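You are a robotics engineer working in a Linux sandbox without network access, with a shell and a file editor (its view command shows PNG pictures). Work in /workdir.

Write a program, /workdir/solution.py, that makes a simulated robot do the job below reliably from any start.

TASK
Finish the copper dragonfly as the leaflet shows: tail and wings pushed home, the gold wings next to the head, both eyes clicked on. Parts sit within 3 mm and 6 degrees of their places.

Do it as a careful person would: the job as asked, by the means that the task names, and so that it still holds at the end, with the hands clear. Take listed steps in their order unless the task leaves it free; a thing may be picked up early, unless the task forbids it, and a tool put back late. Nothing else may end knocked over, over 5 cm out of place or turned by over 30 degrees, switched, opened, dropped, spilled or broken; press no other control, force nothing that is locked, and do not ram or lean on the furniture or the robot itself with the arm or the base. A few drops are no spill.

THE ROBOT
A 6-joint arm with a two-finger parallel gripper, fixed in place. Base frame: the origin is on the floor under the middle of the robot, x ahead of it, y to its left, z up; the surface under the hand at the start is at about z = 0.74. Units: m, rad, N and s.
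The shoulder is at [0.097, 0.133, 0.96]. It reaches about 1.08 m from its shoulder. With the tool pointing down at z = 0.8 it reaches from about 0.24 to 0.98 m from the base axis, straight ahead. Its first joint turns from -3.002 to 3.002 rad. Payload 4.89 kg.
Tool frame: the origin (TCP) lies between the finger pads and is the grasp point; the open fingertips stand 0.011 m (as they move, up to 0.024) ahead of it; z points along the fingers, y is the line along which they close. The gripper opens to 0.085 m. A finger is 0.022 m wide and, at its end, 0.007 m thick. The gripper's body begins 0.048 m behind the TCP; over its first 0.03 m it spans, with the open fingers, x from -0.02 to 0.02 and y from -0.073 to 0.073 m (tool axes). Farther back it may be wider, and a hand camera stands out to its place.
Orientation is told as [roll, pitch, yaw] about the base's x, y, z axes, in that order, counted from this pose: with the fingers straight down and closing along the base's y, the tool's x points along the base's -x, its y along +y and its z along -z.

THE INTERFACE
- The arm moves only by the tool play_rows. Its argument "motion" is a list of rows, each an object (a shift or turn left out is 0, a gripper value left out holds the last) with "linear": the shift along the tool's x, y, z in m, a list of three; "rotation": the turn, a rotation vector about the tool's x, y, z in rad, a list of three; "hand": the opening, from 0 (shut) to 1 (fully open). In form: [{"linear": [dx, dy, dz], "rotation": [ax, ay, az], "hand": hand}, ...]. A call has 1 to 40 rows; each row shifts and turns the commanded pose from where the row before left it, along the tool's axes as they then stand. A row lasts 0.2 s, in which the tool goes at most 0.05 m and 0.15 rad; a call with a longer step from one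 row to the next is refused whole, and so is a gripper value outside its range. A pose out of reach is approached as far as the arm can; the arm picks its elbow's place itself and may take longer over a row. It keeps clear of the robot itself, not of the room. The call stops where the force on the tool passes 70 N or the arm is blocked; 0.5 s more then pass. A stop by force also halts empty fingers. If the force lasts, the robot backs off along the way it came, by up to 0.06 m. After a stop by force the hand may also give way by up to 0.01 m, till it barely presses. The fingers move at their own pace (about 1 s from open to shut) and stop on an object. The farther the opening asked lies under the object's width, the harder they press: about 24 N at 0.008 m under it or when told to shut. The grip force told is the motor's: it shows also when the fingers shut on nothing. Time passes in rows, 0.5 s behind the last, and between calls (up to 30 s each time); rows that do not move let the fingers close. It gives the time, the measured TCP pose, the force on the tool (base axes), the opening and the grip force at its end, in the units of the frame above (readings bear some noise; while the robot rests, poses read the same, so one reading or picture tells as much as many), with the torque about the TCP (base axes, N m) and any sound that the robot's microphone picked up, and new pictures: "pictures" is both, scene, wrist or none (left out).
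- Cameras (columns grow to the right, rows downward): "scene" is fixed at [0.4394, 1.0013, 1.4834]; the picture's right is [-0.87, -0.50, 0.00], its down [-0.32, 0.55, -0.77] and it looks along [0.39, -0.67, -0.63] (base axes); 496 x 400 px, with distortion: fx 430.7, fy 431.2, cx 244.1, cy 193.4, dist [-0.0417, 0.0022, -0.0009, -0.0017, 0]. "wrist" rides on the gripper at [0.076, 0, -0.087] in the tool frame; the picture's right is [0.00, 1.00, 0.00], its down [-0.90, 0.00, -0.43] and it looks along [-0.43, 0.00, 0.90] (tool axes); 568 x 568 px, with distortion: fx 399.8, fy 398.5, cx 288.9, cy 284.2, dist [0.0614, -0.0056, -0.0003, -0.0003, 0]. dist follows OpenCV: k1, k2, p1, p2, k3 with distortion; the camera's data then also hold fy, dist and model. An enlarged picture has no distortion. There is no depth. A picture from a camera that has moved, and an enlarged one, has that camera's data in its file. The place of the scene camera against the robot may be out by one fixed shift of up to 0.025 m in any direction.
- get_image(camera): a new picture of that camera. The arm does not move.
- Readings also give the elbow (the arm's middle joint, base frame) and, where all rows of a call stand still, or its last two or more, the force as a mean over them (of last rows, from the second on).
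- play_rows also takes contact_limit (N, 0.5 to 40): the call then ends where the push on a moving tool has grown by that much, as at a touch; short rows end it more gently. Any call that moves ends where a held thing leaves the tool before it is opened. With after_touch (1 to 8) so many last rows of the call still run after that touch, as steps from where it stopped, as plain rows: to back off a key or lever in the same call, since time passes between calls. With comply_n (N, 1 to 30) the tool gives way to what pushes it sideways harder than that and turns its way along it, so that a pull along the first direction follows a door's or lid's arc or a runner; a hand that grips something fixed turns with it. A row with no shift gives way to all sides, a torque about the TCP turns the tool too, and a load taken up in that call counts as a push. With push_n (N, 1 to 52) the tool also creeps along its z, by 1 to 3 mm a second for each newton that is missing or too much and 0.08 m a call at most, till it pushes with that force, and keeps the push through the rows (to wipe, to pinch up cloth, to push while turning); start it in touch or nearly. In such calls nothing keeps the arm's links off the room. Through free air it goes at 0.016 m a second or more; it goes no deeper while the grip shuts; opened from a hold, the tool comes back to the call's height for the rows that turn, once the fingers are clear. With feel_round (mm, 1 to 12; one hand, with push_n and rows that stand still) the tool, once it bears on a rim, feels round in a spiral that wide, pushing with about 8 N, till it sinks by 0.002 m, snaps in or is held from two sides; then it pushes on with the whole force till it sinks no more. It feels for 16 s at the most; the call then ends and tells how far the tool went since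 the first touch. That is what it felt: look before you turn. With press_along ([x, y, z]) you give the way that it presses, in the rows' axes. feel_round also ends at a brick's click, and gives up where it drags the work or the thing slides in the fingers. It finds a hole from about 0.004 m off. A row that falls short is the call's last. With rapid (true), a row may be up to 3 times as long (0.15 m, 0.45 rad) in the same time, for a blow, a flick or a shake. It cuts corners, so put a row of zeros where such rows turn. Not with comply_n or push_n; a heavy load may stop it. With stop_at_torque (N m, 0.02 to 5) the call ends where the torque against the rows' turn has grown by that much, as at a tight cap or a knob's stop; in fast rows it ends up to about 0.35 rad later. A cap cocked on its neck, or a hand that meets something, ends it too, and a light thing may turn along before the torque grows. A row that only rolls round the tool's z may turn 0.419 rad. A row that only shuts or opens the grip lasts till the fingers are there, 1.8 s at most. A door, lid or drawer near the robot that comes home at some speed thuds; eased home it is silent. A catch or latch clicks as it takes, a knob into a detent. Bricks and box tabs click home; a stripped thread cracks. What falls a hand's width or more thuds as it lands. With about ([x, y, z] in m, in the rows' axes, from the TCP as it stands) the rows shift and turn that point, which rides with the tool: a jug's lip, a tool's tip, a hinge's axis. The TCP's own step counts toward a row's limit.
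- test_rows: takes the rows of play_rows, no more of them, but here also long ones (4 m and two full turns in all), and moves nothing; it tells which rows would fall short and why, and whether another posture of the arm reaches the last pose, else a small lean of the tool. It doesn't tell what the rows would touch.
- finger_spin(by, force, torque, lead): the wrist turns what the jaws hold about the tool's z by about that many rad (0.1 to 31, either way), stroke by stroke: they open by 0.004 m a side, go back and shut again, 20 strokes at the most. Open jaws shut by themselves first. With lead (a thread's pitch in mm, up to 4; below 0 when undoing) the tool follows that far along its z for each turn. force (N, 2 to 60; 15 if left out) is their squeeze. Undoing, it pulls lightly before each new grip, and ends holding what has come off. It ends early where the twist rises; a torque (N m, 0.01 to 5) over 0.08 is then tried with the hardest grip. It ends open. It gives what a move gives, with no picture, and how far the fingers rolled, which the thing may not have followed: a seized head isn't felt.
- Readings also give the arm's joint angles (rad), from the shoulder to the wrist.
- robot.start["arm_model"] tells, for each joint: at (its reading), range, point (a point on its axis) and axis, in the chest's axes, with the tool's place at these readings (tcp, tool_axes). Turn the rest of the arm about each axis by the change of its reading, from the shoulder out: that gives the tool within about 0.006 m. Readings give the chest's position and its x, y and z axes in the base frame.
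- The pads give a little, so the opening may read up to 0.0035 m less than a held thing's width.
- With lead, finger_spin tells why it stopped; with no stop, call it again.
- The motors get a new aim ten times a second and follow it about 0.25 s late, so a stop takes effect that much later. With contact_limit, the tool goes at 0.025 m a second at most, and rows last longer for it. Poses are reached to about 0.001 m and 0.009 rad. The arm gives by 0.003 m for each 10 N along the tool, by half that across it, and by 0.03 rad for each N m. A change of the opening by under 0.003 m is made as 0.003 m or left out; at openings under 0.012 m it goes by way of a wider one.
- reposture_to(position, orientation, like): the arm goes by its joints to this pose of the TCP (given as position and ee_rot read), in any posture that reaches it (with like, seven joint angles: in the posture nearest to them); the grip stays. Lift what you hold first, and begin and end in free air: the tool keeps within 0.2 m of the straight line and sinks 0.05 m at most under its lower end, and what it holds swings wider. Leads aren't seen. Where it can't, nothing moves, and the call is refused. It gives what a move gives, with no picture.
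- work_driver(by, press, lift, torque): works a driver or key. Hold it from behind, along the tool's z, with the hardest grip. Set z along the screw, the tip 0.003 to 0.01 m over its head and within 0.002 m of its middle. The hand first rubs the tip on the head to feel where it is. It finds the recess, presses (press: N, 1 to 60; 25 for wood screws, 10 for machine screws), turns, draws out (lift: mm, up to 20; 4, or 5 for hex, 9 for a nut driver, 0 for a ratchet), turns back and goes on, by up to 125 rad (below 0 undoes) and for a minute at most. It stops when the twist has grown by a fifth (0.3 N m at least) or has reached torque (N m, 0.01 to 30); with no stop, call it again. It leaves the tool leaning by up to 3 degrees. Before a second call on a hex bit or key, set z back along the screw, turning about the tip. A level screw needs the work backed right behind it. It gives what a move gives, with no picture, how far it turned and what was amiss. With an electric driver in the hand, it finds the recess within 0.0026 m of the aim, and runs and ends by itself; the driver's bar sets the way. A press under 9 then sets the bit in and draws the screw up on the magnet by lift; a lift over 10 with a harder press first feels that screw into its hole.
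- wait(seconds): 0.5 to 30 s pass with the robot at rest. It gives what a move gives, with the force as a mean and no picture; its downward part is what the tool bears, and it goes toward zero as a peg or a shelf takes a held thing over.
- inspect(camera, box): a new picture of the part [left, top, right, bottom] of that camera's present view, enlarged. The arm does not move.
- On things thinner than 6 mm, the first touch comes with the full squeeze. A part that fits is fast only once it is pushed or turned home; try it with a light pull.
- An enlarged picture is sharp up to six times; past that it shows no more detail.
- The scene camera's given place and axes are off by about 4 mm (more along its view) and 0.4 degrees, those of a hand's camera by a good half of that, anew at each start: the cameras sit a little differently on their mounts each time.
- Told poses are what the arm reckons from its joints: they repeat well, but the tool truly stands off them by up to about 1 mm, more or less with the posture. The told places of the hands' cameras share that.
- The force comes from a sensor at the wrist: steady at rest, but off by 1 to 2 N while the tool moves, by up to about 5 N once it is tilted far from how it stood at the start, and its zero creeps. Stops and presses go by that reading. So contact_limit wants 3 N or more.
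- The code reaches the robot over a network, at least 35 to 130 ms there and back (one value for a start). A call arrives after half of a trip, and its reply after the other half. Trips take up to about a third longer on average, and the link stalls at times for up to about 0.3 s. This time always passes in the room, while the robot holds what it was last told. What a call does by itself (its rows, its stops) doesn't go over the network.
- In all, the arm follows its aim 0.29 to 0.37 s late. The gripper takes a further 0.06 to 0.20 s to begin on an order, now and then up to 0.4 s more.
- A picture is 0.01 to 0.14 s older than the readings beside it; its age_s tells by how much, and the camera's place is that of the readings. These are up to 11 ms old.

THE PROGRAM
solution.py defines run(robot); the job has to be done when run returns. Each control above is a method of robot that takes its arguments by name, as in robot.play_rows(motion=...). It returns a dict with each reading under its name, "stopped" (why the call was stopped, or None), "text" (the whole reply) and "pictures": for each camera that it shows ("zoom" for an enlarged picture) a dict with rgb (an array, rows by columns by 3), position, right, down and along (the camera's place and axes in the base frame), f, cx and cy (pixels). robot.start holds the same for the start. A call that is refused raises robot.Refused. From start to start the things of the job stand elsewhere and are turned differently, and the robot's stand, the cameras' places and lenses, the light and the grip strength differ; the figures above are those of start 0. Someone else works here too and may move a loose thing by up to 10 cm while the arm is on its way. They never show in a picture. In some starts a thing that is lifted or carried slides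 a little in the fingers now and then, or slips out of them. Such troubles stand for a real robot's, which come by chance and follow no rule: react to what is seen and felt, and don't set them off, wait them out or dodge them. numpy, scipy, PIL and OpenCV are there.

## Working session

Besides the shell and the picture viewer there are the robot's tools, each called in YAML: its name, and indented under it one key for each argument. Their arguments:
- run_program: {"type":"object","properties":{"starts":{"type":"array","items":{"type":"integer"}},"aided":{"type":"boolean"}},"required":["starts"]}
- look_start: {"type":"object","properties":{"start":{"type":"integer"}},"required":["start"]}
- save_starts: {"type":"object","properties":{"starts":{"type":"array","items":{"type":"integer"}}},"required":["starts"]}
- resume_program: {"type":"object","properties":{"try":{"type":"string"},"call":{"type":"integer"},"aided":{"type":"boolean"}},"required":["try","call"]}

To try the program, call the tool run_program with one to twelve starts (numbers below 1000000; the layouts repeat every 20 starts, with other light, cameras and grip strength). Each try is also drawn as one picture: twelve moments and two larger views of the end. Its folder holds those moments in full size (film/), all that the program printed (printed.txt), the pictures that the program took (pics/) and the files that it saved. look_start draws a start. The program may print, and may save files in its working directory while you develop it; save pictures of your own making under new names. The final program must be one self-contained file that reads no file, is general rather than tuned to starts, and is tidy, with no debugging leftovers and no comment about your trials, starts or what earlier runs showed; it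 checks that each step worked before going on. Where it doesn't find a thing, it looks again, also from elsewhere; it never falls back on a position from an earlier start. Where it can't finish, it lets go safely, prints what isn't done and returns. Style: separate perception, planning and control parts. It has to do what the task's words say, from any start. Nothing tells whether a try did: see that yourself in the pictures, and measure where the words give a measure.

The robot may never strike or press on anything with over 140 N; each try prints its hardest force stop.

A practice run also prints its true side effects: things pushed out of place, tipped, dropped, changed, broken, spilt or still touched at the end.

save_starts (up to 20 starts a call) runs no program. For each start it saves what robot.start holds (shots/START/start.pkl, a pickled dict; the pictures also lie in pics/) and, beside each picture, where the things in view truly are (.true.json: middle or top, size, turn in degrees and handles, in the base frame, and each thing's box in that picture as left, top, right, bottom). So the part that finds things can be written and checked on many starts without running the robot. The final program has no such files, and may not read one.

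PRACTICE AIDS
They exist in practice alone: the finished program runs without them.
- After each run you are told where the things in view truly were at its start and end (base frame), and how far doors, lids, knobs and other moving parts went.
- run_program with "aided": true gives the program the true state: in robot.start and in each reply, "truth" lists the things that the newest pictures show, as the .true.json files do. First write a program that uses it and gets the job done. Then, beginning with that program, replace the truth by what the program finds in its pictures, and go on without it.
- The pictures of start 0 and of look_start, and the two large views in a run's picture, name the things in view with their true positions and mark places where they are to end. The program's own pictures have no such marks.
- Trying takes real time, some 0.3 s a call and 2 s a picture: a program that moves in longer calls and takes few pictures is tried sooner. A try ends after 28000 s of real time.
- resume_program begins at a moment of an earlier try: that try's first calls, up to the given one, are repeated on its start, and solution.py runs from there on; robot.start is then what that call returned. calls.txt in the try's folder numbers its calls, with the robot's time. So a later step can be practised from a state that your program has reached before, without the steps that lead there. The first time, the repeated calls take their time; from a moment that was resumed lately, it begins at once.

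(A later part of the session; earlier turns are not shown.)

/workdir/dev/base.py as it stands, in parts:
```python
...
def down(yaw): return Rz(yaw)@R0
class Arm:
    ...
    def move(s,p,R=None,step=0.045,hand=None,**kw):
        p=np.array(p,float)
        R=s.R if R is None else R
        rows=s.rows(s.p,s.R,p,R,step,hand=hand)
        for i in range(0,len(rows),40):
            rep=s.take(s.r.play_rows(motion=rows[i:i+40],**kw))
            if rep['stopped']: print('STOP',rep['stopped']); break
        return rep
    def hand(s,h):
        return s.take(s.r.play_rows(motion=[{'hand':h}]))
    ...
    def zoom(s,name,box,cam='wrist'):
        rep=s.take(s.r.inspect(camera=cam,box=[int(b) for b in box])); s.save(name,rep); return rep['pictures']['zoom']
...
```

```bash
mkdir -p /workdir/src && cd /workdir && cat > src/10_geometry.py <<'EOF'
"""Assembles the copper dragonfly: tail, green wings, gold wings, head, eyes.

The file has five parts: geometry, the kit's shapes, perception, planning and control.
A pose is a 4x4 matrix; lengths are in metres, except that shapes are drawn in millimetres.
"""
import itertools
from dataclasses import dataclass

import cv2
import numpy as np
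from scipy.spatial import ConvexHull
from scipy.spatial.transform import Rotation

# ======================================================================================
# Geometry
# ======================================================================================

MM = 1e-3
DEG = np.pi / 180
X, Y, Z = np.eye(3)


def unit(v):
    v = np.asarray(v, float)
    return v / np.maximum(np.linalg.norm(v, axis=-1, keepdims=True), 1e-12)


def wrap(angle):
    return (angle + np.pi) % (2 * np.pi) - np.pi


def frame(position=(0, 0, 0), axes=np.eye(3)):
    pose = np.eye(4)
    pose[:3, :3], pose[:3, 3] = axes, position
    return pose


def turn(rotvec):
    return frame(axes=cv2.Rodrigues(np.asarray(rotvec, float))[0])


def twist(six):
    """The pose that a shift and a rotation vector stand for."""
    return frame(six[:3]) @ turn(six[3:6])


def inv(pose):
    return frame(-pose[:3, :3].T @ pose[:3, 3], pose[:3, :3].T)


def apply(pose, points):
    return np.asarray(points, float) @ pose[:3, :3].T + pose[:3, 3]


def rotvec_of(pose):
    return Rotation.from_matrix(pose[:3, :3]).as_rotvec()


def heading(v):
    return np.arctan2(v[1], v[0])


def swing(a, b):
    """The least turn that brings direction a onto direction b."""
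    axis = np.cross(a, b)
    return turn(unit(axis) * np.arctan2(np.linalg.norm(axis), np.dot(a, b)))


class Shape:
    """A rigid thing made of convex solids, each given by its corners in millimetres."""

    def __init__(self, solids, crease=50 * DEG):
        self.solids = [np.asarray(s, float) * MM for s in solids]
        self.corners = np.vstack(self.solids)
        self.planes, ends, sides, owner = [], [], [], []
        first = 0
        for index, corners in enumerate(self.solids):
            hull = ConvexHull(corners)
            self.planes.append(np.unique(hull.equations.round(7), axis=0))
            for face, slot in zip(*np.nonzero(hull.neighbors > np.arange(hull.nsimplex)[:, None])):
                pair = hull.equations[[face, hull.neighbors[face, slot]]]
                if pair[0, :3] @ pair[1, :3] < 1 - 1e-7:
                    ends.append(np.delete(hull.simplices[face], slot) + first)
                    sides.append(pair)
                    owner.append(index)
            first += len(corners)
        self.ends, self.sides, self.owner = np.array(ends), np.array(sides), np.array(owner)
        self.sharp = (self.sides[:, 0, :3] * self.sides[:, 1, :3]).sum(1) < np.cos(crease)

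    def hides(self, eye, points, margin=-0.08 * MM):
        """Which of the points the shape, grown by the margin, screens from the eye."""
        hidden = np.zeros(len(points), bool)
        for planes in self.planes:
            near = points @ planes[:, :3].T + planes[:, 3] - margin
            far = planes[:, :3] @ eye + planes[:, 3] - margin
            with np.errstate(divide="ignore", invalid="ignore"):
                cut = near / (near - far)
            enter = np.where(near > 0, np.where(far > 0, 2, cut), 0).max(1)
            leave = np.where((near <= 0) & (far > 0), cut, 1).min(1)
            hidden |= enter < leave
        return hidden

    def sample_edges(self, eye, step):
        """Evenly spaced places (edge, fraction along it) on the outlines and creases."""
        front = self.sides[..., :3] @ eye + self.sides[..., 3] > 0
        edges = np.flatnonzero((front[:, 0] != front[:, 1]) | (front.all(1) & self.sharp))
        a, b = self.corners[self.ends[edges].T]
        length = np.linalg.norm(np.cross(b - a, unit(a - eye)), axis=1) + 1e-9
        total = np.cumsum(length)
        along = np.arange(step / 2, total[-1], step)
        which = np.searchsorted(total, along)
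        return edges[which], 1 - (total[which] - along) / length[which]

    def outline(self, eye, step):
        """Points on the edges that the eye sees, their directions and their solids."""
        edges, fraction = self.sample_edges(eye, step)
        a, b = self.corners[self.ends[edges].T]
        points = a + (b - a) * fraction[:, None]
        seen = ~self.hides(eye, points)
        return points[seen], unit(b - a)[seen], self.owner[edges][seen]

    def gap(self, points):
        """A lower bound on each point's distance from the shape; negative inside it."""
        return np.min([(points @ p[:, :3].T + p[:, 3]).max(1) for p in self.planes], axis=0)


def box(xs, ys, zs):
    """A box from three spans; a single number is a width centred on zero."""
    spans = [s if np.ndim(s) else (-s / 2, s / 2) for s in (xs, ys, zs)]
    return np.array(list(itertools.product(*spans)), float)


def lathe(profile, axis=2, sides=24):
    """A solid of revolution about the x (0) or z (2) axis, from (height, radius) pairs."""
    angles = np.arange(sides) * 2 * np.pi / sides
    points = [(r * np.cos(a), r * np.sin(a), h) for h, r in profile for a in angles]
    return np.roll(points, (axis + 1) % 3, axis=1)


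def prism(outline, zs):
    return np.array([(x, y, z) for x, y in outline for z in zs], float)
EOF
cat > dev/shapefit.py <<'EOF'
import sys,pickle,glob
exec(open('/workdir/src/10_geometry.py').read())
np.set_printoptions(precision=3,suppress=True,linewidth=200)
R0=np.diag([-1.,1,-1])
class V:
    def __init__(s,f):
        d=pickle.load(open(f,'rb')); p=list(d['rep']['pictures'].values())[0]; s.name=f
        s.rgb=p['rgb']; s.f=p['f']; s.c=np.array([p['cx'],p['cy']])
        u,_,vt=np.linalg.svd(np.c_[p['right'],p['down'],p['along']])
        s.cam=frame(p['position'],u@vt); s.tool=frame(d['p'],d['R'])
        s.img=cv2.GaussianBlur(s.rgb.astype(np.float32),(0,0),0.8)
def search(img,uv,n,R,K=4,thr=2.0):
    t=np.arange(-R-1,R+2); tg=np.c_[-n[:,1],n[:,0]]; prof=0
    for o in (-2,-1,0,1,2):
        q=(uv[:,None]+o*tg[:,None]+t[None,:,None]*n[:,None]).astype(np.float32)
        prof=prof+cv2.remap(img,q[...,0],q[...,1],cv2.INTER_LINEAR,borderMode=cv2.BORDER_REPLICATE)/5
    g=np.linalg.norm(prof[:,2:]-prof[:,:-2],axis=2)/2
    a,b,c=g[:,:-2],g[:,1:-1],g[:,2:]
    pk=(b>=a)&(b>c)&(b>thr)&(b>0.15*g.max(1,keepdims=True))
    off=t[2:-2]+0.5*(a-c)/np.minimum(a-2*b+c,-1e-6)
    st=np.where(pk,b,0); o=np.argsort(-st,axis=1)[:,:K]
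    return np.where(np.take_along_axis(st,o,1)>0,np.take_along_axis(off,o,1),1e4)
def fit(groups,cal0=np.zeros(7),calsig=None,ranges=(20,14,10,7,5,4,4,4),vs=(0.15e-3,0.0005),out='/workdir/pics/a.png',ncol=4,show=None,crease=40):
    """groups: dicts build(params)->solids, params{name:(val,sigma)}, pose, psig, views"""
    x=list(cal0); sig=list(calsig if calsig is not None else [3e-3]*3+[6e-3]*3+[0.01])
    for g in groups:
        g['i']=len(x); x+=[0]*6; sig+=list(g['psig'])
        g['j']=len(x); x+=[v[0] for v in g['params'].values()]; sig+=[v[1] for v in g['params'].values()]
        g['k']=len(x); x+=[0]*(6*len(g['views'])); sig+=([vs[0]]*3+[vs[1]]*3 if not g.get('hand') else [1e-6]*6)*len(g['views'])
    x=np.array(x,float); x0=x.copy(); sig=np.array(sig)
    def P(g,x): return dict(zip(g['params'],x[g['j']:g['k']]))
    def T(g,n,x):
        v=g['views'][n]; o=g['pose']@twist(x[g['i']:g['i']+6])
        if g.get('hand'): o=v.tool@o
        return inv(v.cam@twist(x[:6])@twist(x[g['k']+6*n:g['k']+6*n+6]))@o
    def pr(v,M,pts,x):
        c=apply(M,pts); return c[:,:2]/c[:,2:]*v.f*(1+x[6])+v.c
    for R in ranges:
        obs=[]
        for g in groups:
            sh=Shape(g['build'](P(g,x)),crease*DEG)
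            for n,v in enumerate(g['views']):
                M=T(g,n,x); eye=inv(M)[:3,3]
                e,fr=sh.sample_edges(eye,5*np.linalg.norm(eye-sh.corners.mean(0))/v.f)
                a,b=sh.corners[sh.ends[e].T]; pts=a+(b-a)*fr[:,None]
                uv=pr(v,M,pts,x); ok=~sh.hides(eye,pts)&(uv>6).all(1)&(uv<561).all(1)&~np.isin(sh.owner[e],g.get('skip',[]))
                e,fr,pts,uv=e[ok],fr[ok],pts[ok],uv[ok]
                tg=unit(pr(v,M,pts+1e-4*unit(b-a)[ok],x)-uv); nn=np.c_[-tg[:,1],tg[:,0]]
                obs.append((g,n,v,sh.ends[e],fr,uv,nn,search(v.img,uv,nn,R)))
        def model(x):
            cs={id(g):np.vstack(g['build'](P(g,x)))*MM for g in groups}; r=[]
            for g,n,v,en,fr,uv,nn,c in obs:
                a,b=cs[id(g)][en.T]; r.append(((pr(v,T(g,n,x),a+(b-a)*fr[:,None],x)-uv)*nn).sum(1))
            return np.concatenate(r)
        C=np.vstack([o[-1] for o in obs]); J=np.zeros((len(C),len(x)))
        for i in range(len(x)):
            if sig[i]<2e-6: continue
            d=np.zeros(len(x)); d[i]=sig[i]*1e-2; J[:,i]=model(x+d)*100
        z=np.zeros(len(x))
        for it in range(8):
            m=J@z; r=C-m[:,None]; r=r[np.arange(len(r)),np.abs(r).argmin(1)]
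            s=max(R*0.9*0.85**it,1.5); w=np.clip(1-(r/s)**2,0,1)**2/(s*0.7)**2
            H=J.T@(J*w[:,None])+np.eye(len(x)); z=np.linalg.solve(H,J.T@(w*(r+m))-(x-x0)/sig)
        x=x+z*sig
    sd=np.sqrt(np.diag(np.linalg.inv(H)))*sig
    print('inl',np.mean(abs(r)<1),'rms',np.sqrt(np.mean(r[abs(r)<1.5]**2)),'cal',x[:7]*1e3,'sd',sd[:7]*1e3)
    ims=[]
    for g in groups:
        o=g['pose']@twist(x[g['i']:g['i']+6]); g['fit']=o
        print('pose',o[:3,3]*1e3,Rotation.from_matrix(o[:3,:3]).as_euler('xyz',degrees=True))
        print('  '.join(f'{k}={v:.2f}({s:.2f})' for (k,v),s in zip(P(g,x).items(),sd[g['j']:g['k']])))
        print('view shift rms',np.sqrt((x[g['k']:g['k']+6*len(g['views'])].reshape(-1,6)**2).mean(0))*1e3)
    k=0
    for g,n,v,en,fr,uv,nn,c in obs:
        im=v.rgb[:,:,::-1].copy()
        for q,rr in zip(uv,r[k:k+len(uv)]): cv2.circle(im,tuple(np.round(q*16).astype(int)),14,(255,255,0) if abs(rr)<1 else (0,0,255),-1,cv2.LINE_AA,4)
        k+=len(uv); ims.append(im)
    if show: ims=[ims[i] for i in show]
    while len(ims)%ncol: ims.append(0*ims[0])
    cv2.imwrite(out,np.vstack([np.hstack(ims[i:i+ncol]) for i in range(0,len(ims),ncol)]))
    return x[:7]
EOF
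cat > dev/f_body.py <<'EOF'
exec(open('/workdir/dev/shapefit.py').read())
def sock(x,y,z,az,el): return frame((x,y,z))@turn(Z*az*DEG)@turn(-Y*el*DEG)
def body(p):
    S=[]
    for k in 'fr':
        for s in (1,-1):
            F=sock(p[k+'x'],s*p[k+'y'],p[k+'z'],s*p[k+'az'],p[k+'el'])
            S.append(apply(F,box((-24,0),p['sw'],p['sh'])))
    S.append(apply(sock(p['tx'],0,p['tz'],180,p['tel']),lathe([(-21,p['tr']),(0,p['tr'])],0,48)))
    S.append(np.vstack([box(p['pw'],p['pw'],(p['nz'],p['pz']-p['pc'])),box(p['pw2'],p['pw2'],(p['pz'],))])+[p['px'],0,0])
    S.append(box((27,p['nx']),p['nw'],(p['nb'],p['nz'])))
    S.append(lathe([(-27,9),(-18,11.5),(0,13),(22,12.5),(28,11.5),(35,7)],0)*[1,1,1.05])
    return S
par=dict(fx=(20,.001),fy=(33,3),fz=(7,3),faz=(78,5),fel=(15,5),rx=(-16,3),ry=(32,3),rz=(7,3),raz=(106,5),rel=(15,5),sw=(15,1),sh=(10,1),tx=(-47,3),tz=(6,3),tel=(15,5),tr=(8,1),pw=(7,1),pw2=(5.5,1),pc=(1.5,1),pz=(6,3),px=(49,3),nz=(-7,.001),nb=(-11,3),nx=(56,3),nw=(10,1))
if __name__=='__main__':
  vs=[V(f'/workdir/runs/004_start0/body{i}.pkl') for i in (0,1,2,3,4,5,6,8,9)]+[V(f'/workdir/runs/003_start0/bodyz{i}.pkl') for i in range(5)]
  fit([dict(build=body,params=par,pose=frame((0.787,0.286,0.880))@turn(Z*92*DEG),psig=[5e-3]*3+[1e-3,1e-3,0.05],views=vs,skip=[7])],ranges=(30,25,20,14,10,7,5,4,4,4),show=[0,1,2,3,6,12],ncol=3)
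EOF
time python3 dev/f_body.py
```

```text
inl 0.908944987596673 rms 0.33735855862148695 cal [-1.708  1.853 -0.372 -1.411  1.295 -4.686 -0.914] sd [0.124 0.147 0.501 0.432 0.666 0.577 1.436]
pose [786.911 283.678 880.122] [ 0.001 -0.037 91.724]
fx=20.00(0.00)  fy=30.31(0.07)  fz=9.62(0.05)  faz=78.98(0.05)  fel=17.92(0.07)  rx=-13.67(0.08)  ry=30.04(0.07)  rz=9.65(0.06)  raz=104.99(0.05)  rel=17.96(0.07)  sw=15.03(0.03)  sh=10.02(0.03)  tx=-44.98(0.15)  tz=7.55(0.08)  tel=16.46(0.13)  tr=7.76(0.02)  pw=7.01(0.03)  pw2=5.04(0.03)  pc=1.52(0.07)  pz=5.05(0.05)  px=49.64(0.07)  nz=-7.00(0.00)  nb=-7.91(0.05)  nx=56.27(0.08)  nw=9.12(0.04)
view shift rms [0.063 0.058 0.077 0.149 0.139 0.113]
real	0m7.763s
user	0m8.943s
sys	0m0.249s
```

View /workdir/pics/a.png

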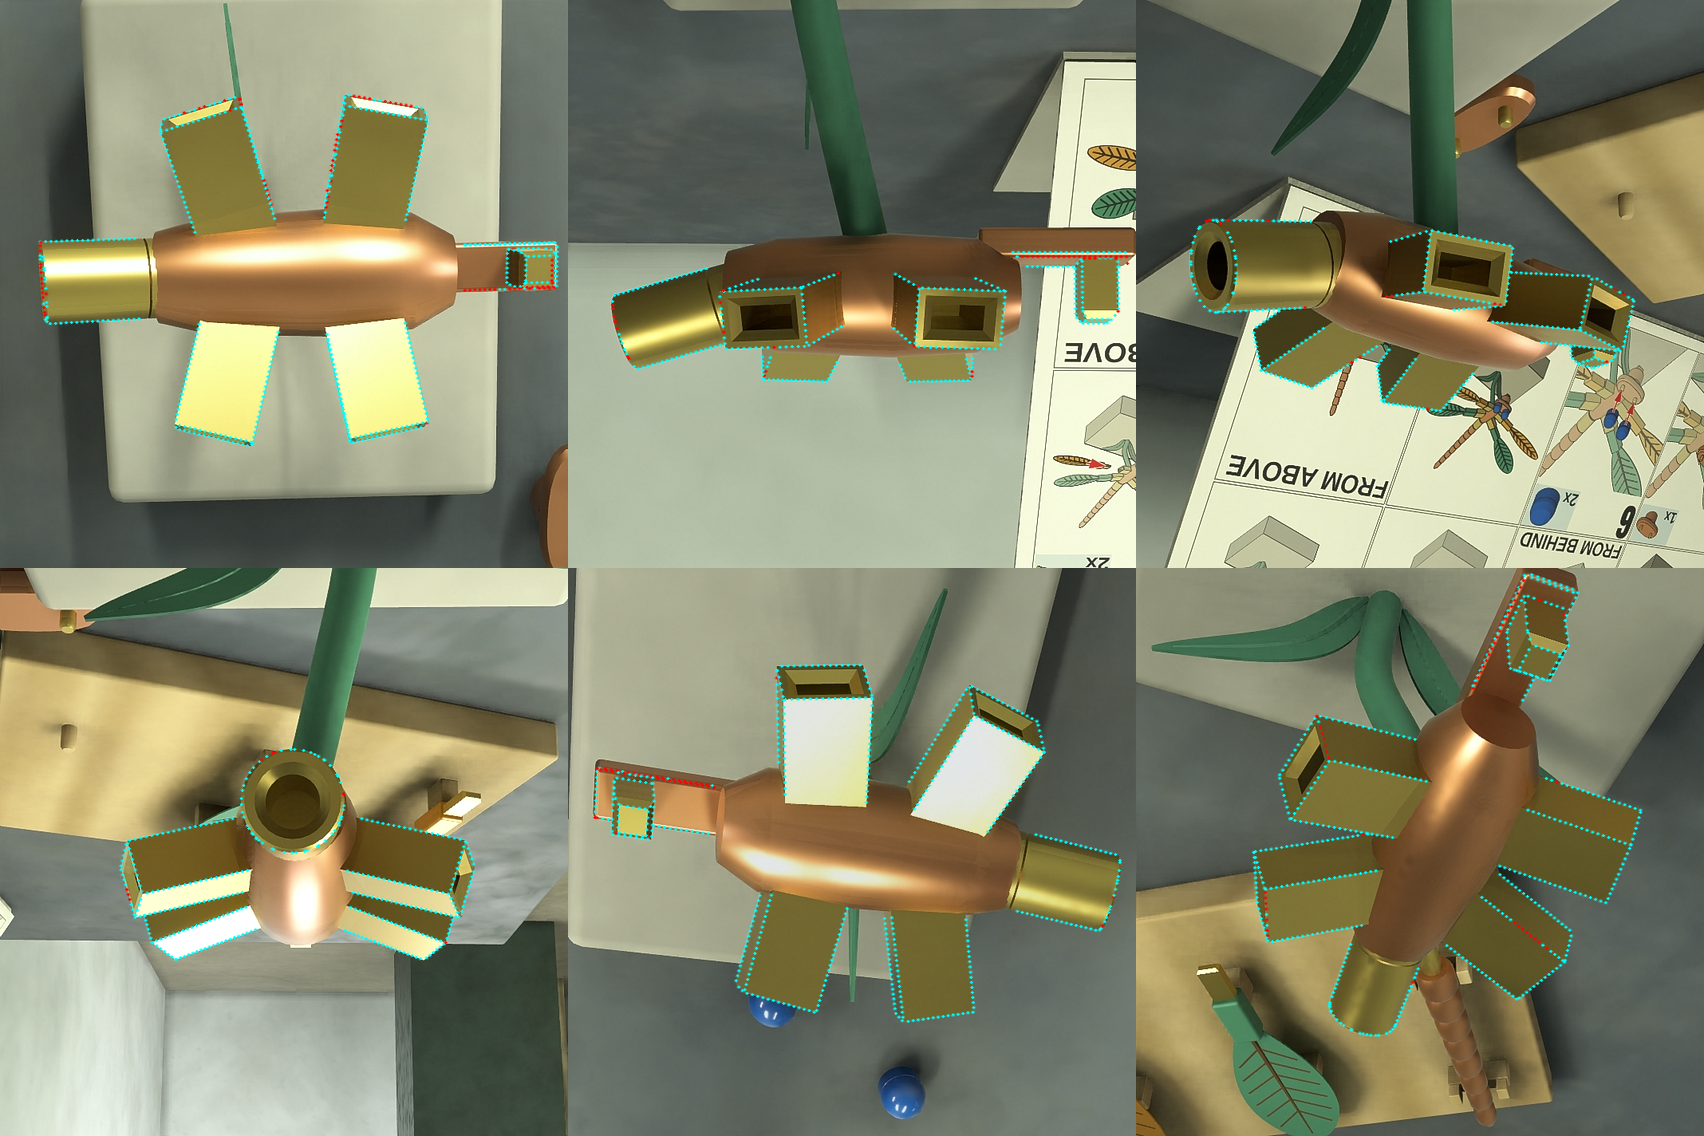

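```bash
cd /workdir && cat > dev/f_parts.py <<'EOF'
__name__='x'
exec(open('/workdir/dev/f_body.py').read())
CAL=np.array([-1.708,1.853,-0.372,-1.411,1.295,-4.686,-0.914])*1e-3
def rbox(xs,w,h,c):
    return np.vstack([box(xs,w-2*c,h-2*c),box((xs[0]+c,xs[1]-c),w,h-2*c),box((xs[0]+c,xs[1]-c),w-2*c,h)])
def round_box(xs,ys,zs,r):
    spans=[s if np.ndim(s) else (-s/2,s/2) for s in (xs,ys,zs)]
    core=box(*[(a+r,b-r) for a,b in spans])
    d=unit([q for q in itertools.product((-1,0,1),repeat=3) if any(q)])
    return (core[:,None]+r*d).reshape(-1,3)
U=[0,0.1,0.2,0.3,0.4,0.5,0.6,0.7,0.8,0.88,0.95,1]
def wing(p):
    tab=np.vstack([box((-p['tl']+p['tc'],0),p['tw'],p['th']),box((-p['tl'],),p['tw2'],p['th2'])])
    xs=25+np.array(U)*(p['L']-25); ws=[p['w%d'%i] for i in range(len(U))]
    return [tab,round_box((0,p['bl']),p['bw'],p['bh'],1.0),prism([(x,s*w) for x,w in zip(xs,ws) for s in(1,-1)],(p['z0'],p['z1']))]
def wpar(L,ws):
    d=dict(tl=(19,1),tc=(1.3,.3),tw=(9,1),th=(4,.5),tw2=(7,.5),th2=(2,.5),bl=(26,1),bw=(12,.5),bh=(9,.5),L=(L,1),z0=(-.8,.5),z1=(.8,.5))
    d.update({'w%d'%i:(w,1.5) for i,w in enumerate(ws)}); return d
def tail(p):
    S=[lathe([(-p['pl'],p['pr2']),(-p['pl']+p['pc'],p['pr']),(0,p['pr'])],0,32)]
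    for i in range(8):
        r=p['r0']-i*p['dr']; a=i*p['s']; b=a+p['s']
        S.append(lathe([(a,r*p['k']),(a+p['c'],r),(b-p['c2'],r),(b,r*p['k2'])],0,32))
    S.append(lathe([(b-3,p['er']),(p['L'],p['er2'])],0,32))
    return S
tpar=dict(pl=(20,1),pr=(4,.3),pr2=(3,.3),pc=(1.5,.3),r0=(7.5,.3),dr=(.28,.1),s=(14.4,.3),k=(.85,.05),k2=(.82,.05),c=(3.5,1),c2=(3.5,1),er=(4.5,1),er2=(1.5,1),L=(120,1))
def oval(a,b,e,z):
    t=np.arange(32)*np.pi/16; return np.c_[a*np.sign(np.cos(t))*abs(np.cos(t))**e,b*np.sign(np.sin(t))*abs(np.sin(t))**e,0*t+z]
def head(p):
    return [lathe([(0,p['cr']),(p['ch'],p['cr'])],2,32),np.vstack([oval(p['a0'],p['b0'],p['e'],p['z0']),oval(p['a'],p['b'],p['e'],p['z1']),oval(p['a'],p['b'],p['e'],p['z2']),oval(p['a3'],p['b3'],p['e'],p['z3'])])]+[lathe([(p['z3']-1,p['pr']),(p['pz']-p['pc'],p['pr']),(p['pz'],p['pr2'])])+[s*p['px'],0,0] for s in(1,-1)]
hpar=dict(cr=(11,1),ch=(14,1),a0=(19,2),b0=(9,1),z0=(13,1),a=(25,.5),b=(12,.5),e=(.8,.2),z1=(16,1),z2=(21,1),z3=(23,1),a3=(23,1),b3=(10.5,1),pr=(2.5,.3),pr2=(2,.3),pc=(1,.3),pz=(29,.5),px=(14,1))
def eye(p): return [lathe([(0,p['r']),(p['z1'],p['r']),(p['z2'],p['r2']),(p['z3'],p['r3']),(p['z4'],p['r4'])],2,32)]
epar=dict(r=(8.5,.3),z1=(9,1),z2=(12.5,.001),r2=(7.2,1),z3=(15,.001),r3=(4.3,1),z4=(16,.5),r4=(1,.001))
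D='/workdir/runs/004_start0/'
def at(c,yaw,dx): return frame(c)@turn(Z*yaw*DEG)@frame((dx,0,0))
ps=[3e-3]*3+[2e-3,0.01,0.05]
G=[dict(build=wing,params=wpar(131,[5,8.5,11.5,13.5,15,15.5,15.3,14,12,9.5,6,1.5]),pose=at((0.74,-0.013,0.7735),-55,-0.056),psig=ps,views=[V(f) for f in sorted(glob.glob(D+'w0_*.pkl'))]),
dict(build=wing,params=wpar(116,[5,9.5,13.5,16.5,19,20.3,20.5,19.7,17.5,14,9.5,2]),pose=at((0.806,0.042,0.7735),-55,-0.0485),psig=ps,views=[V(f) for f in sorted(glob.glob(D+'w1_*.pkl'))]),
dict(build=tail,params=tpar,pose=at((0.877,0.088,0.7735),-55,-0.05),psig=ps,views=[V(f) for f in sorted(glob.glob(D+'w2_*.pkl'))]),
dict(build=head,params=hpar,pose=at((0.874,0.38,0.74),180,0),psig=[3e-3]*3+[1e-3,1e-3,.05],views=[V(f) for f in sorted(glob.glob(D+'head*.pkl'))]),
dict(build=eye,params=epar,pose=at((0.651,0.22,0.74),0,0),psig=[3e-3]*3+[1e-3,1e-3,.001],views=[V(f) for f in sorted(glob.glob(D+'eye*.pkl'))])]
fit(G,CAL,[2e-4]*3+[5e-4]*3+[1e-3],ranges=(24,20,14,10,7,5,4,4,4),show=[1,3,8,11,13,15,16,20],ncol=4)
D2='/workdir/runs/004_start2/'
fit([dict(build=head,params=hpar,pose=at((0.729,0.363,0.752),11,0)@turn(-X*87*DEG)@frame((0,0,-0.0145)),psig=[3e-3]*3+[2e-2,2e-2,.02],views=[V(f) for f in sorted(glob.glob(D2+'head*.pkl'))])],calsig=[2e-3]*3+[5e-3]*3+[1e-3],ranges=(40,30,24,20,14,10,7,5,4,4,4),out='/workdir/pics/b.png',show=[0,2,3],ncol=3)
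EOF
time python3 dev/f_parts.py; python3 -c "
import cv2;a=cv2.imread('/workdir/pics/a.png');cv2.imwrite('/workdir/pics/a.png',cv2.resize(a,None,fx=.75,fy=.75,interpolation=cv2.INTER_AREA))"
```

```text
inl 0.7874744724302246 rms 0.4655159660426534 cal [-1.951  1.878 -0.395 -1.387  0.784 -4.596 -1.767] sd [0.145 0.118 0.175 0.354 0.391 0.411 0.803]
pose [708.55   33.263 774.023] [  0.187   0.062 -55.091]
tl=20.16(0.04)  tc=1.40(0.08)  tw=9.08(0.02)  th=4.05(0.03)  tw2=7.18(0.12)  th2=2.20(0.07)  bl=25.75(0.04)  bw=12.15(0.03)  bh=8.37(0.03)  L=130.05(0.20)  z0=-0.35(0.03)  z1=0.47(0.03)  w0=4.92(0.03)  w1=8.69(0.02)  w2=11.74(0.04)  w3=13.92(0.06)  w4=15.19(0.07)  w5=15.59(0.07)  w6=15.19(0.09)  w7=14.02(0.10)  w8=11.95(0.11)  w9=9.48(0.12)  w10=6.45(0.17)  w11=2.57(0.23)
view shift rms [0.039 0.085 0.112 0.313 0.111 0.184]
pose [778.373  81.6   774.095] [ -0.009  -0.039 -55.098]
tl=20.24(0.03)  tc=1.38(0.08)  tw=9.08(0.02)  th=4.07(0.02)  tw2=7.22(0.11)  th2=2.21(0.07)  bl=25.77(0.04)  bw=11.98(0.03)  bh=8.68(0.03)  L=114.90(0.18)  z0=-0.45(0.03)  z1=0.38(0.03)  w0=6.66(0.03)  w1=10.95(0.02)  w2=14.56(0.04)  w3=17.40(0.07)  w4=19.56(0.07)  w5=20.84(0.08)  w6=21.09(0.08)  w7=20.00(0.09)  w8=17.41(0.13)  w9=13.86(0.14)  w10=9.28(0.18)  w11=3.52(0.31)
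view shift rms [0.056 0.063 0.05  0.17  0.157 0.124]
pose [847.995 129.783 773.669] [ -0.015  -0.254 -54.968]
pl=20.56(0.04)  pr=3.44(0.01)  pr2=2.68(0.05)  pc=1.29(0.12)  r0=7.23(0.02)  dr=0.33(0.01)  s=14.49(0.02)  k=0.87(0.01)  k2=0.82(0.01)  c=3.54(0.13)  c2=2.55(0.08)  er=5.07(0.16)  er2=2.03(0.21)  L=119.49(0.23)
view shift rms [0.063 0.049 0.056 0.246 0.133 0.544]
pose [873.327 381.076 740.137] [   0.001   -0.018 -179.793]
cr=11.02(0.02)  ch=15.06(0.08)  a0=19.00(2.00)  b0=9.00(1.00)  z0=13.00(1.00)  a=24.24(0.03)  b=11.55(0.02)  e=0.79(0.00)  z1=15.97(0.05)  z2=21.00(0.05)  z3=23.01(0.05)  a3=22.11(0.03)  b3=10.56(0.01)  pr=2.63(0.01)  pr2=1.91(0.01)  pc=1.21(0.08)  pz=29.04(0.06)  px=13.51(0.02)
view shift rms [0.024 0.068 0.06  0.142 0.112 0.055]
pose [650.77  220.717 740.333] [-0.003 -0.004 -0.   ]
r=8.51(0.01)  z1=9.21(0.08)  z2=12.50(0.00)  r2=7.40(0.03)  z3=15.00(0.00)  r3=4.92(0.04)  z4=15.95(0.05)  r4=1.00(0.00)
view shift rms [0.119 0.024 0.051 0.061 0.271 0.048]
inl 0.8288387451843698 rms 0.41249399099981243 cal [-1.037 -1.584 -1.67   2.374 -2.102  2.066  0.782] sd [0.259 0.256 0.58  0.706 1.106 1.183 0.952]
pose [731.635 347.672 750.904] [-87.192  -0.027  10.959]
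cr=10.92(0.02)  ch=13.03(0.03)  a0=17.77(0.09)  b0=8.44(0.04)  z0=12.43(0.03)  a=24.00(0.05)  b=11.49(0.03)  e=0.78(0.00)  z1=15.90(0.04)  z2=20.90(0.05)  z3=22.91(0.05)  a3=21.88(0.05)  b3=10.45(0.02)  pr=2.61(0.01)  pr2=1.87(0.01)  pc=1.03(0.06)  pz=28.86(0.06)  px=13.38(0.03)
view shift rms [0.201 0.08  0.222 0.163 0.718 0.297]
real	0m24.633s
user	0m28.173s
sys	0m0.311s
```

View /workdir/pics/a.png

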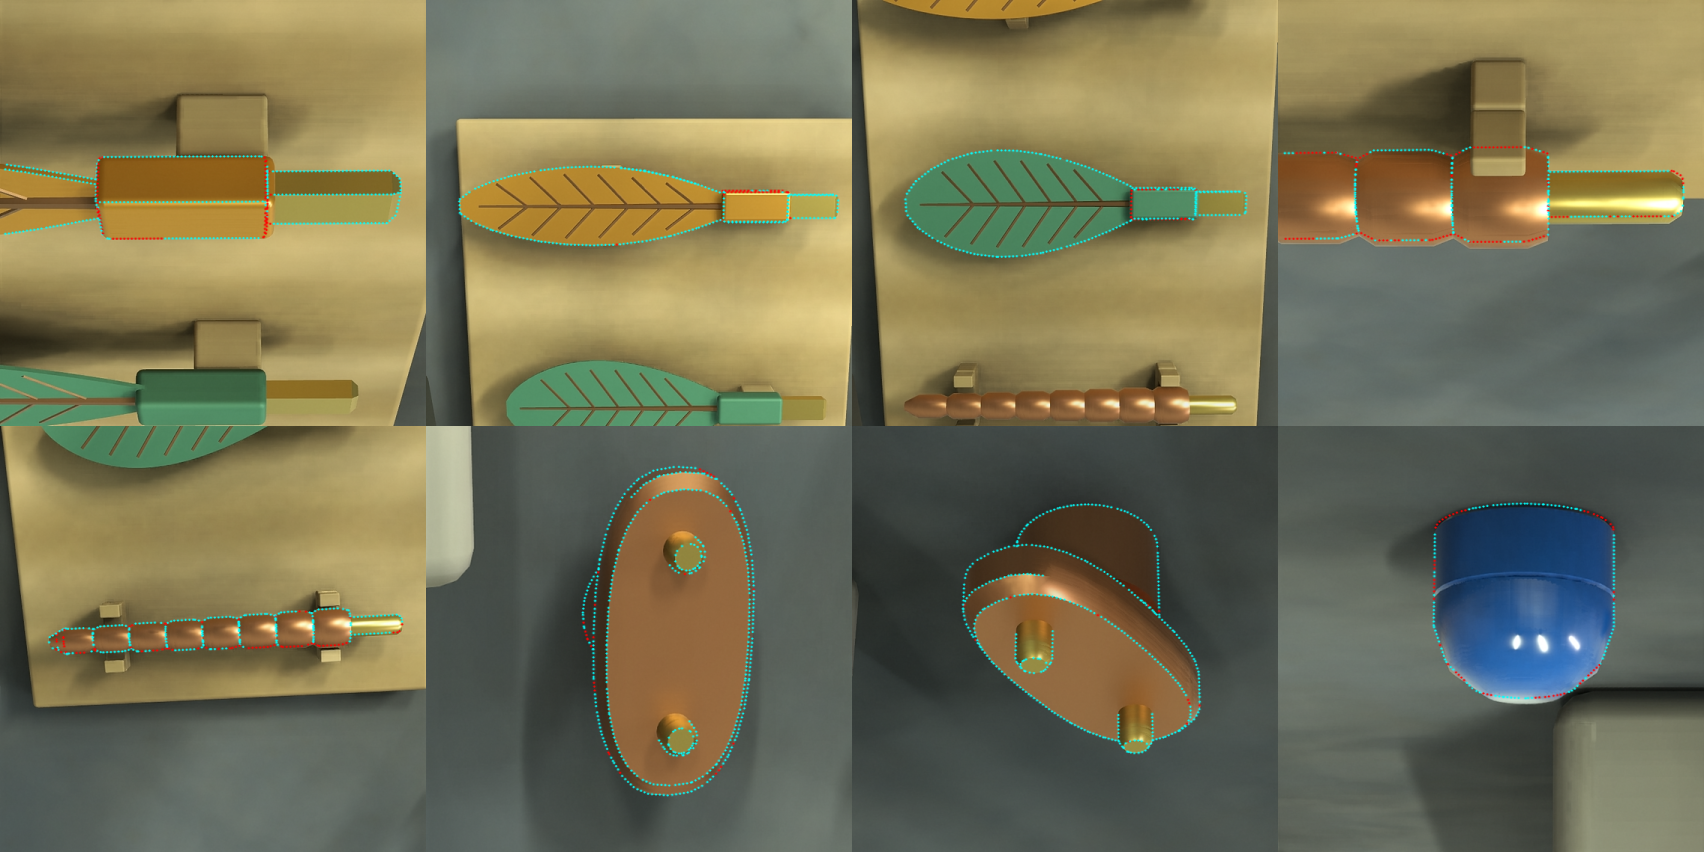

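```bash
cd /workdir && python3 - <<'EOF'
s=open('dev/shapefit.py').read()
a=s.index('def search'); b=s.index('def fit')
s=s[:a]+'''def search(img,uv,n,R,K=4,thr=1.5):
    t=np.arange(-R-5,R+6); tg=np.c_[-n[:,1],n[:,0]]; prof=0
    for o in (-2,-1,0,1,2):
        q=(uv[:,None]+o*tg[:,None]+t[None,:,None]*n[:,None]).astype(np.float32)
        prof=prof+cv2.remap(img,q[...,0],q[...,1],cv2.INTER_LINEAR,borderMode=cv2.BORDER_REPLICATE)/5
    d=(prof[:,2:]-prof[:,:-2])/2
    g=np.linalg.norm(d[:,3:-3],axis=2)
    hp=((d[:,3:-3]-0.5*(d[:,:-6]+d[:,6:]))*d[:,3:-3]).sum(2)/(g+1e-6)
    hp=np.minimum(hp,g)[:,1:-1]
    a,b,c=g[:,:-2],g[:,1:-1],g[:,2:]
    pk=(b>=a)&(b>c)&(hp>thr)&(hp>0.45*b)&(hp>0.15*hp.max(1,keepdims=True))
    off=t[5:-5]+0.5*(a-c)/np.minimum(a-2*b+c,-1e-6)
    st=np.where(pk,hp,0); o=np.argsort(-st,axis=1)[:,:K]
    return np.where(np.take_along_axis(st,o,1)>0,np.take_along_axis(off,o,1),1e4)
'''+s[b:]
s=s.replace("        s.img=cv2","""        if 'dist' in p: s.rgb=cv2.undistort(s.rgb,np.array([[p['f'],0,p['cx']],[0,p['fy'],p['cy']],[0,0,1]]),p['dist'],None,np.array([[p['f'],0,p['cx']],[0,p['f'],p['cy']],[0,0,1]]))
        s.img=cv2""")
s=s.replace("    cv2.imwrite(out,np.vstack([np.hstack(ims[i:i+ncol]) for i in range(0,len(ims),ncol)]))","    cv2.imwrite(out,cv2.resize(np.vstack([np.hstack(ims[i:i+ncol]) for i in range(0,len(ims),ncol)]),None,fx=.75,fy=.75,interpolation=cv2.INTER_AREA))")
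open('dev/shapefit.py','w').write(s)
s=open('dev/f_parts.py').read()
s=s[:s.index("G=[dict")]
s=s.replace("oval(p['a'],p['b'],p['e'],p['z2'])","oval(p['a2'],p['b2'],p['e'],p['z2'])").replace("a=(25,.5),b=(12,.5)","a=(25,.5),b=(12,.5),a2=(24.2,.5),b2=(11.5,.5)").replace("a0=(19,2),b0=(9,1),z0=(13,1)","a0=(17.8,1),b0=(8.5,1),z0=(12.5,1)").replace("a3=(23,1)","a3=(22,1)").replace("px=(14,1)","px=(13.5,1)")
s+='''
def tail(p):
    S=[lathe([(-p['pl'],p['pr2']),(-p['pl']+p['pc'],p['pr']),(0,p['pr'])],0,32)]
    for i in range(8):
        r=p['r%d'%i]; a=i*p['s']; b=a+p['s']
        S.append(lathe([(a,r*p['k']),(a+p['c'],r),(b-p['c2'],r*p['k3']),(b,r*p['k2'])],0,32))
    S.append(lathe([(b,r*p['k2']),(p['L'],p['er2'])],0,32))
    return S
tpar=dict(pl=(20,1),pr=(4,.3),pr2=(3,.3),pc=(1.5,.3),s=(14.5,.3),k=(.85,.05),k2=(.82,.05),k3=(.97,.03),c=(3.5,1),c2=(3,1),er2=(1.5,1),L=(120,1),**{'r%d'%i:(7.5-.28*i,.3) for i in range(8)})
def eye(p): return [lathe([(0,p['r']),(p['z1'],p['r']),(p['z2'],p['r2']),(p['z3'],p['r3']),(p['z4'],p['r4'])],2,32)]
epar=dict(r=(8.5,.3),z1=(9.5,1),z2=(13,.5),r2=(7.3,1),z3=(15.5,.5),r3=(4.5,1),z4=(16.5,.5),r4=(.5,.001))
def pads(p): return [box((-p['x'],p['x']),(s*p['g'],s*(p['g']+p['t'])),(p['z0'],p['z1'])) for s in (1,-1)]
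def body2(p):
    S=body(p)[:-2]
    S[4]=apply(sock(p['tx'],0,p['tz'],180,p['tel']),lathe([(-21,p['tr']),(-p['tc'],p['tr']),(0,p['tr2'])],0,48))
    S.append(round_box((27,p['nx']),p['nw'],(p['nb'],p['nz']),0.7))
    S.append(np.vstack([lathe([(p['X%d'%i],1)],0)*[1,p['Y%d'%i],p['Z%d'%i]]+[0,0,p['C%d'%i]] for i in range(5)]))
    return S
par=dict(fx=(20,.001),fy=(30.3,3),fz=(9.6,.001),faz=(79,5),fel=(18,5),rx=(-13.7,3),ry=(30,3),rz=(9.6,3),raz=(105,5),rel=(18,5),sw=(15,1),sh=(10,1),tx=(-45.3,3),tz=(7.6,3),tel=(16.5,5),tr=(7.8,1),tc=(.5,.3),tr2=(7.3,.3),pw=(7,1),pw2=(5,1),pc=(1.5,1),pz=(5,3),px=(49.6,3),nz=(-8,1),nb=(-13,3),nx=(56.6,3),nw=(10,1))
for i,q in enumerate([(-25,8.5,9,1),(-16,11,12,1),(8,12.5,13,1),(26,11.5,11.5,1),(35,7,7,1)]):
    for k,v in zip('XYZC',q): par[k+str(i)]=(v,1.5)
G=[dict(build=body2,params=par,pose=frame((0.78691,0.28368,0.88012))@turn(Z*91.72*DEG),psig=[5e-3]*3+[1e-3,1e-3,0.05],views=[V(f'/workdir/runs/004_start0/body{i}.pkl') for i in (0,1,2,3,4,5,6,8,9)]+[V(f'/workdir/runs/003_start0/bodyz{i}.pkl') for i in range(5)]),
dict(build=tail,params=tpar,pose=at((0.8482,0.1295,0.774),-55,0),psig=ps,views=[V(f) for f in sorted(glob.glob(D+'w2_*.pkl'))]),
dict(build=head,params=hpar,pose=at((0.8733,0.3811,0.7401),180.2,0),psig=[3e-3]*3+[1e-3,1e-3,.05],views=[V(f) for f in sorted(glob.glob(D+'head*.pkl'))]),
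dict(build=eye,params=epar,pose=at((0.6508,0.2207,0.7401),0,0),psig=[3e-3,3e-3,1e-4]+[1e-3,1e-3,.001],views=[V(f) for f in sorted(glob.glob(D+'eye*.pkl'))]),
dict(build=lambda p:[round_box(p['a'],p['b'],(0,p['h']),3)],params=dict(a=(120,1),b=(150,1),h=(45,5)),pose=at((0.787,0.286,0.7401),91.72,0),psig=[3e-3,3e-3,1e-4]+[1e-3,1e-3,.001],views=[V(f) for f in sorted(glob.glob(D+'body?f.pkl')+glob.glob('/workdir/runs/003_start0/body[0-4].pkl'))]),
]
fit(G,CAL,[2e-4]*3+[5e-4]*3+[1e-3],ranges=(9,8,7,6,5,4,4,4),show=[0,1,15,17,19,20,24,25],ncol=4,crease=50)
'''
open('dev/f_parts2.py','w').write(s)
EOF
time python3 dev/f_parts2.py
```

```text
inl 0.9145907473309609 rms 0.34610717783302253 cal [-1.685  1.848 -0.442 -1.486  1.266 -4.312 -1.901] sd [0.071 0.085 0.163 0.268 0.317 0.298 0.692]
pose [786.904 283.696 880.118] [ 0.013 -0.03  91.707]
fx=20.00(0.00)  fy=30.36(0.03)  fz=9.60(0.00)  faz=78.98(0.05)  fel=17.98(0.07)  rx=-13.72(0.03)  ry=30.08(0.03)  rz=9.62(0.03)  raz=104.99(0.05)  rel=17.98(0.07)  sw=15.06(0.02)  sh=10.03(0.02)  tx=-45.50(0.06)  tz=7.56(0.05)  tel=15.94(0.14)  tr=7.76(0.01)  tc=0.53(0.07)  tr2=7.27(0.06)  pw=7.02(0.02)  pw2=5.05(0.03)  pc=1.55(0.07)  pz=5.04(0.04)  px=49.68(0.03)  nz=-7.04(0.05)  nb=-12.92(0.05)  nx=56.64(0.05)  nw=9.95(0.03)  X0=-24.27(0.05)  Y0=8.98(0.03)  Z0=9.02(0.06)  C0=0.06(0.05)  X1=-14.58(0.35)  Y1=11.36(0.09)  Z1=11.44(0.06)  C1=0.15(0.05)  X2=9.15(0.59)  Y2=12.49(0.04)  Z2=12.56(0.05)  C2=0.09(0.04)  X3=25.70(0.10)  Y3=11.47(0.05)  Z3=11.55(0.06)  C3=0.00(0.04)  X4=33.73(0.02)  Y4=6.98(0.03)  Z4=7.01(0.06)  C4=-0.01(0.05)
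view shift rms [0.068 0.063 0.082 0.154 0.148 0.128]
pose [848.035 130.363 773.853] [ -0.009  -0.079 -55.015]
pl=20.51(0.03)  pr=4.02(0.01)  pr2=2.80(0.03)  pc=1.88(0.08)  s=14.50(0.02)  k=0.84(0.00)  k2=0.79(0.00)  k3=1.00(0.00)  c=3.09(0.08)  c2=2.48(0.06)  er2=1.91(0.24)  L=119.64(0.21)  r0=7.81(0.02)  r1=7.39(0.02)  r2=6.96(0.02)  r3=6.58(0.03)  r4=6.14(0.04)  r5=5.66(0.06)  r6=5.30(0.06)  r7=4.98(0.06)
view shift rms [0.066 0.083 0.04  0.219 0.105 0.228]
pose [873.444 381.482 740.273] [  -0.016   -0.011 -179.78 ]
cr=11.01(0.02)  ch=15.08(0.08)  a0=17.80(1.00)  b0=8.50(1.00)  z0=12.50(1.00)  a=24.21(0.03)  b=11.54(0.02)  a2=24.27(0.04)  b2=11.57(0.03)  e=0.79(0.00)  z1=15.95(0.05)  z2=20.92(0.07)  z3=23.00(0.05)  a3=22.16(0.06)  b3=10.56(0.01)  pr=2.63(0.01)  pr2=1.91(0.01)  pc=1.21(0.08)  pz=29.03(0.06)  px=13.51(0.02)
view shift rms [0.056 0.087 0.028 0.272 0.181 0.052]
pose [650.853 221.088 740.154] [ 0.006 -0.004  0.001]
r=8.52(0.01)  z1=9.31(0.07)  z2=13.37(0.05)  r2=7.07(0.03)  z3=15.90(0.04)  r3=3.63(0.07)  z4=16.60(0.09)  r4=0.50(0.00)
view shift rms [0.119 0.05  0.069 0.112 0.267 0.043]
pose [786.582 287.485 740.114] [-0.007 -0.01  91.694]
a=119.35(0.18)  b=149.40(0.20)  h=43.97(0.24)
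view shift rms [0.05  0.069 0.047 0.245 0.164 0.066]
real	0m35.025s
user	0m38.712s
sys	0m0.504s
```

View /workdir/pics/a.png

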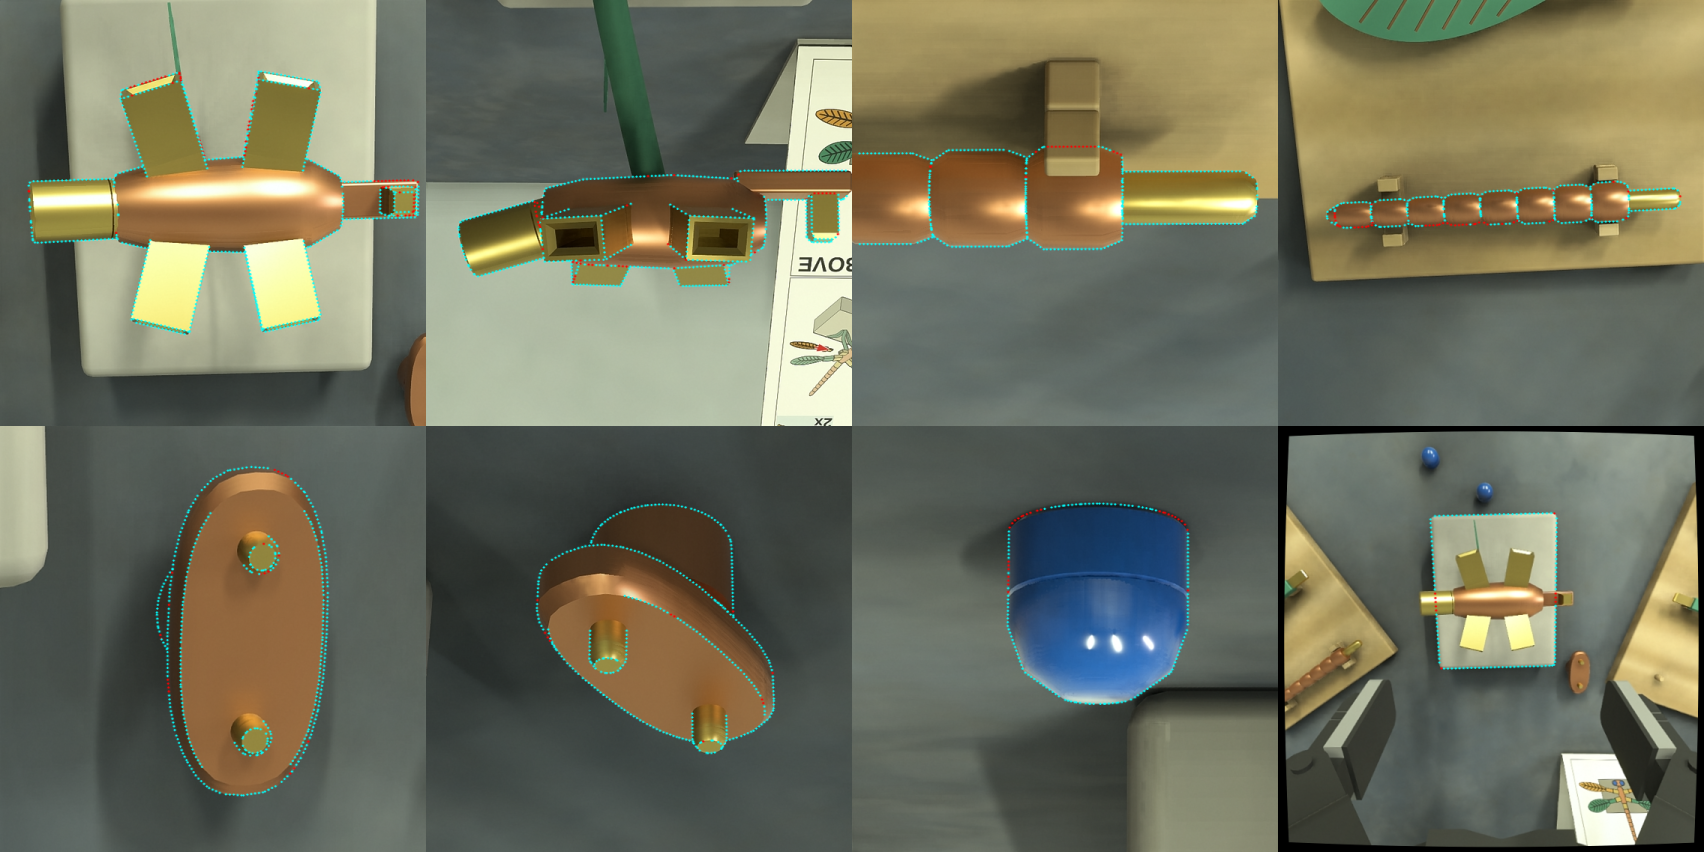

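```bash
cd /workdir
cat > dev/e3.py <<'EOF'
def run(robot):
    a=Arm(robot)
    sc=robot.start['pictures']['scene']
    def sz(name,P,size):
        d=np.array(P)-sc['position']; z=d@sc['along']; u=np.array([d@sc['right'],d@sc['down']])/z*sc['f']+[sc['cx'],sc['cy']]; h=size/2/z*sc['f']
        a.zoom(name,[u[0]-h*1.24,u[1]-h,u[0]+h*1.24,u[1]+h],'scene')
    P=np.array(sc['position'])+0.75*np.array(sc['along'])+[0,0,0.02]
    dn=np.array(sc['down']); al=np.array(sc['along']); rt=np.array(sc['right'])
    for nm,R in [('side',np.c_[rt,np.cross(dn,rt),dn]),('front',np.c_[-al,np.cross(dn,-al),dn])]:
        u,_,vt=np.linalg.svd(R); R=u@vt
        a.move(P,R); print(a.p,P)
        for h in ([1] if nm=='side' else [1,0.2]):
            a.hand(h); sz(nm+str(h),a.p-0.08*a.R[:,2],0.26)
    a.move([0.62,0.4,1.0],down(0))
    for h in [1,0.7,0.5,0.3,0.18]:
        a.hand(h); print(h,a.last['finger_gap']); g=a.last['finger_gap']/2*400/0.105+45
        a.zoom('pad%d'%(h*100),[288-g,365-g,288+g,365+g])
EOF
cat dev/base.py dev/e3.py > solution.py
```

```text
(no output)
```

run_program:
  starts: [0]

```text
start 0: the program crashed; ended at 15 s after 11 calls; force stops 0; side effects: none; picture: runs/005_start0/film.png
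truly, at the start (base frame, m): dragonfly body middle [0.787, 0.286, 0.817], turned -178.0 degrees; narrow gold wing middle [0.734, 0.567, 0.774], turned 71.0 degrees; narrow gold wing middle [0.74, -0.013, 0.774], turned -55.0 degrees; broad green wing middle [0.812, 0.532, 0.774], turned 71.0 degrees; broad green wing middle [0.806, 0.042, 0.774], turned -55.0 degrees; jointed tail middle [0.877, 0.088, 0.774], turned -55.0 degrees; dragonfly head middle [0.874, 0.38, 0.754], turned -180.0 degrees; bead eye middle [0.684, 0.275, 0.748], turned 151.0 degrees; bead eye middle [0.651, 0.22, 0.748], turned 22.0 degrees; tail board middle [0.805, 0.038, 0.757], turned -55.0 degrees
truly, at the end (base frame, m): dragonfly body middle [0.787, 0.286, 0.817], turned -178.0 degrees; narrow gold wing middle [0.734, 0.567, 0.774], turned 71.0 degrees; narrow gold wing middle [0.74, -0.013, 0.774], turned -55.0 degrees; broad green wing middle [0.812, 0.532, 0.774], turned 71.0 degrees; broad green wing middle [0.806, 0.042, 0.774], turned -55.0 degrees; jointed tail middle [0.877, 0.088, 0.774], turned -55.0 degrees; dragonfly head middle [0.874, 0.38, 0.754], turned -180.0 degrees; bead eye middle [0.684, 0.275, 0.748], turned 151.0 degrees; bead eye middle [0.651, 0.22, 0.748], turned 22.0 degrees; head board middle [0.81, 0.535, 0.756], turned -109.0 degrees
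[0.7277 0.4992 1.0288] [0.729125 0.4982   1.028575]
[0.7293 0.4977 1.0293] [0.729125 0.4982   1.028575]
1 0.0852
Traceback (most recent call last):
  File "solution.py", line 80, in run
    a.zoom('pad%d'%(h*100),[288-g,365-g,288+g,365+g])
    ~~~~~~^^^^^^^^^^^^^^^^^^^^^^^^^^^^^^^^^^^^^^^^^^^
  File "solution.py", line 46, in zoom
    rep=s.take(s.r.inspect(camera=cam,box=[int(b) for b in box])); s.save(name,rep); return rep['pictures']['zoom']
               ~~~~~~~~~~~^^^^^^^^^^^^^^^^^^^^^^^^^^^^^^^^^^^^^^
Refused: 572 is not a number from 0 to 568
```

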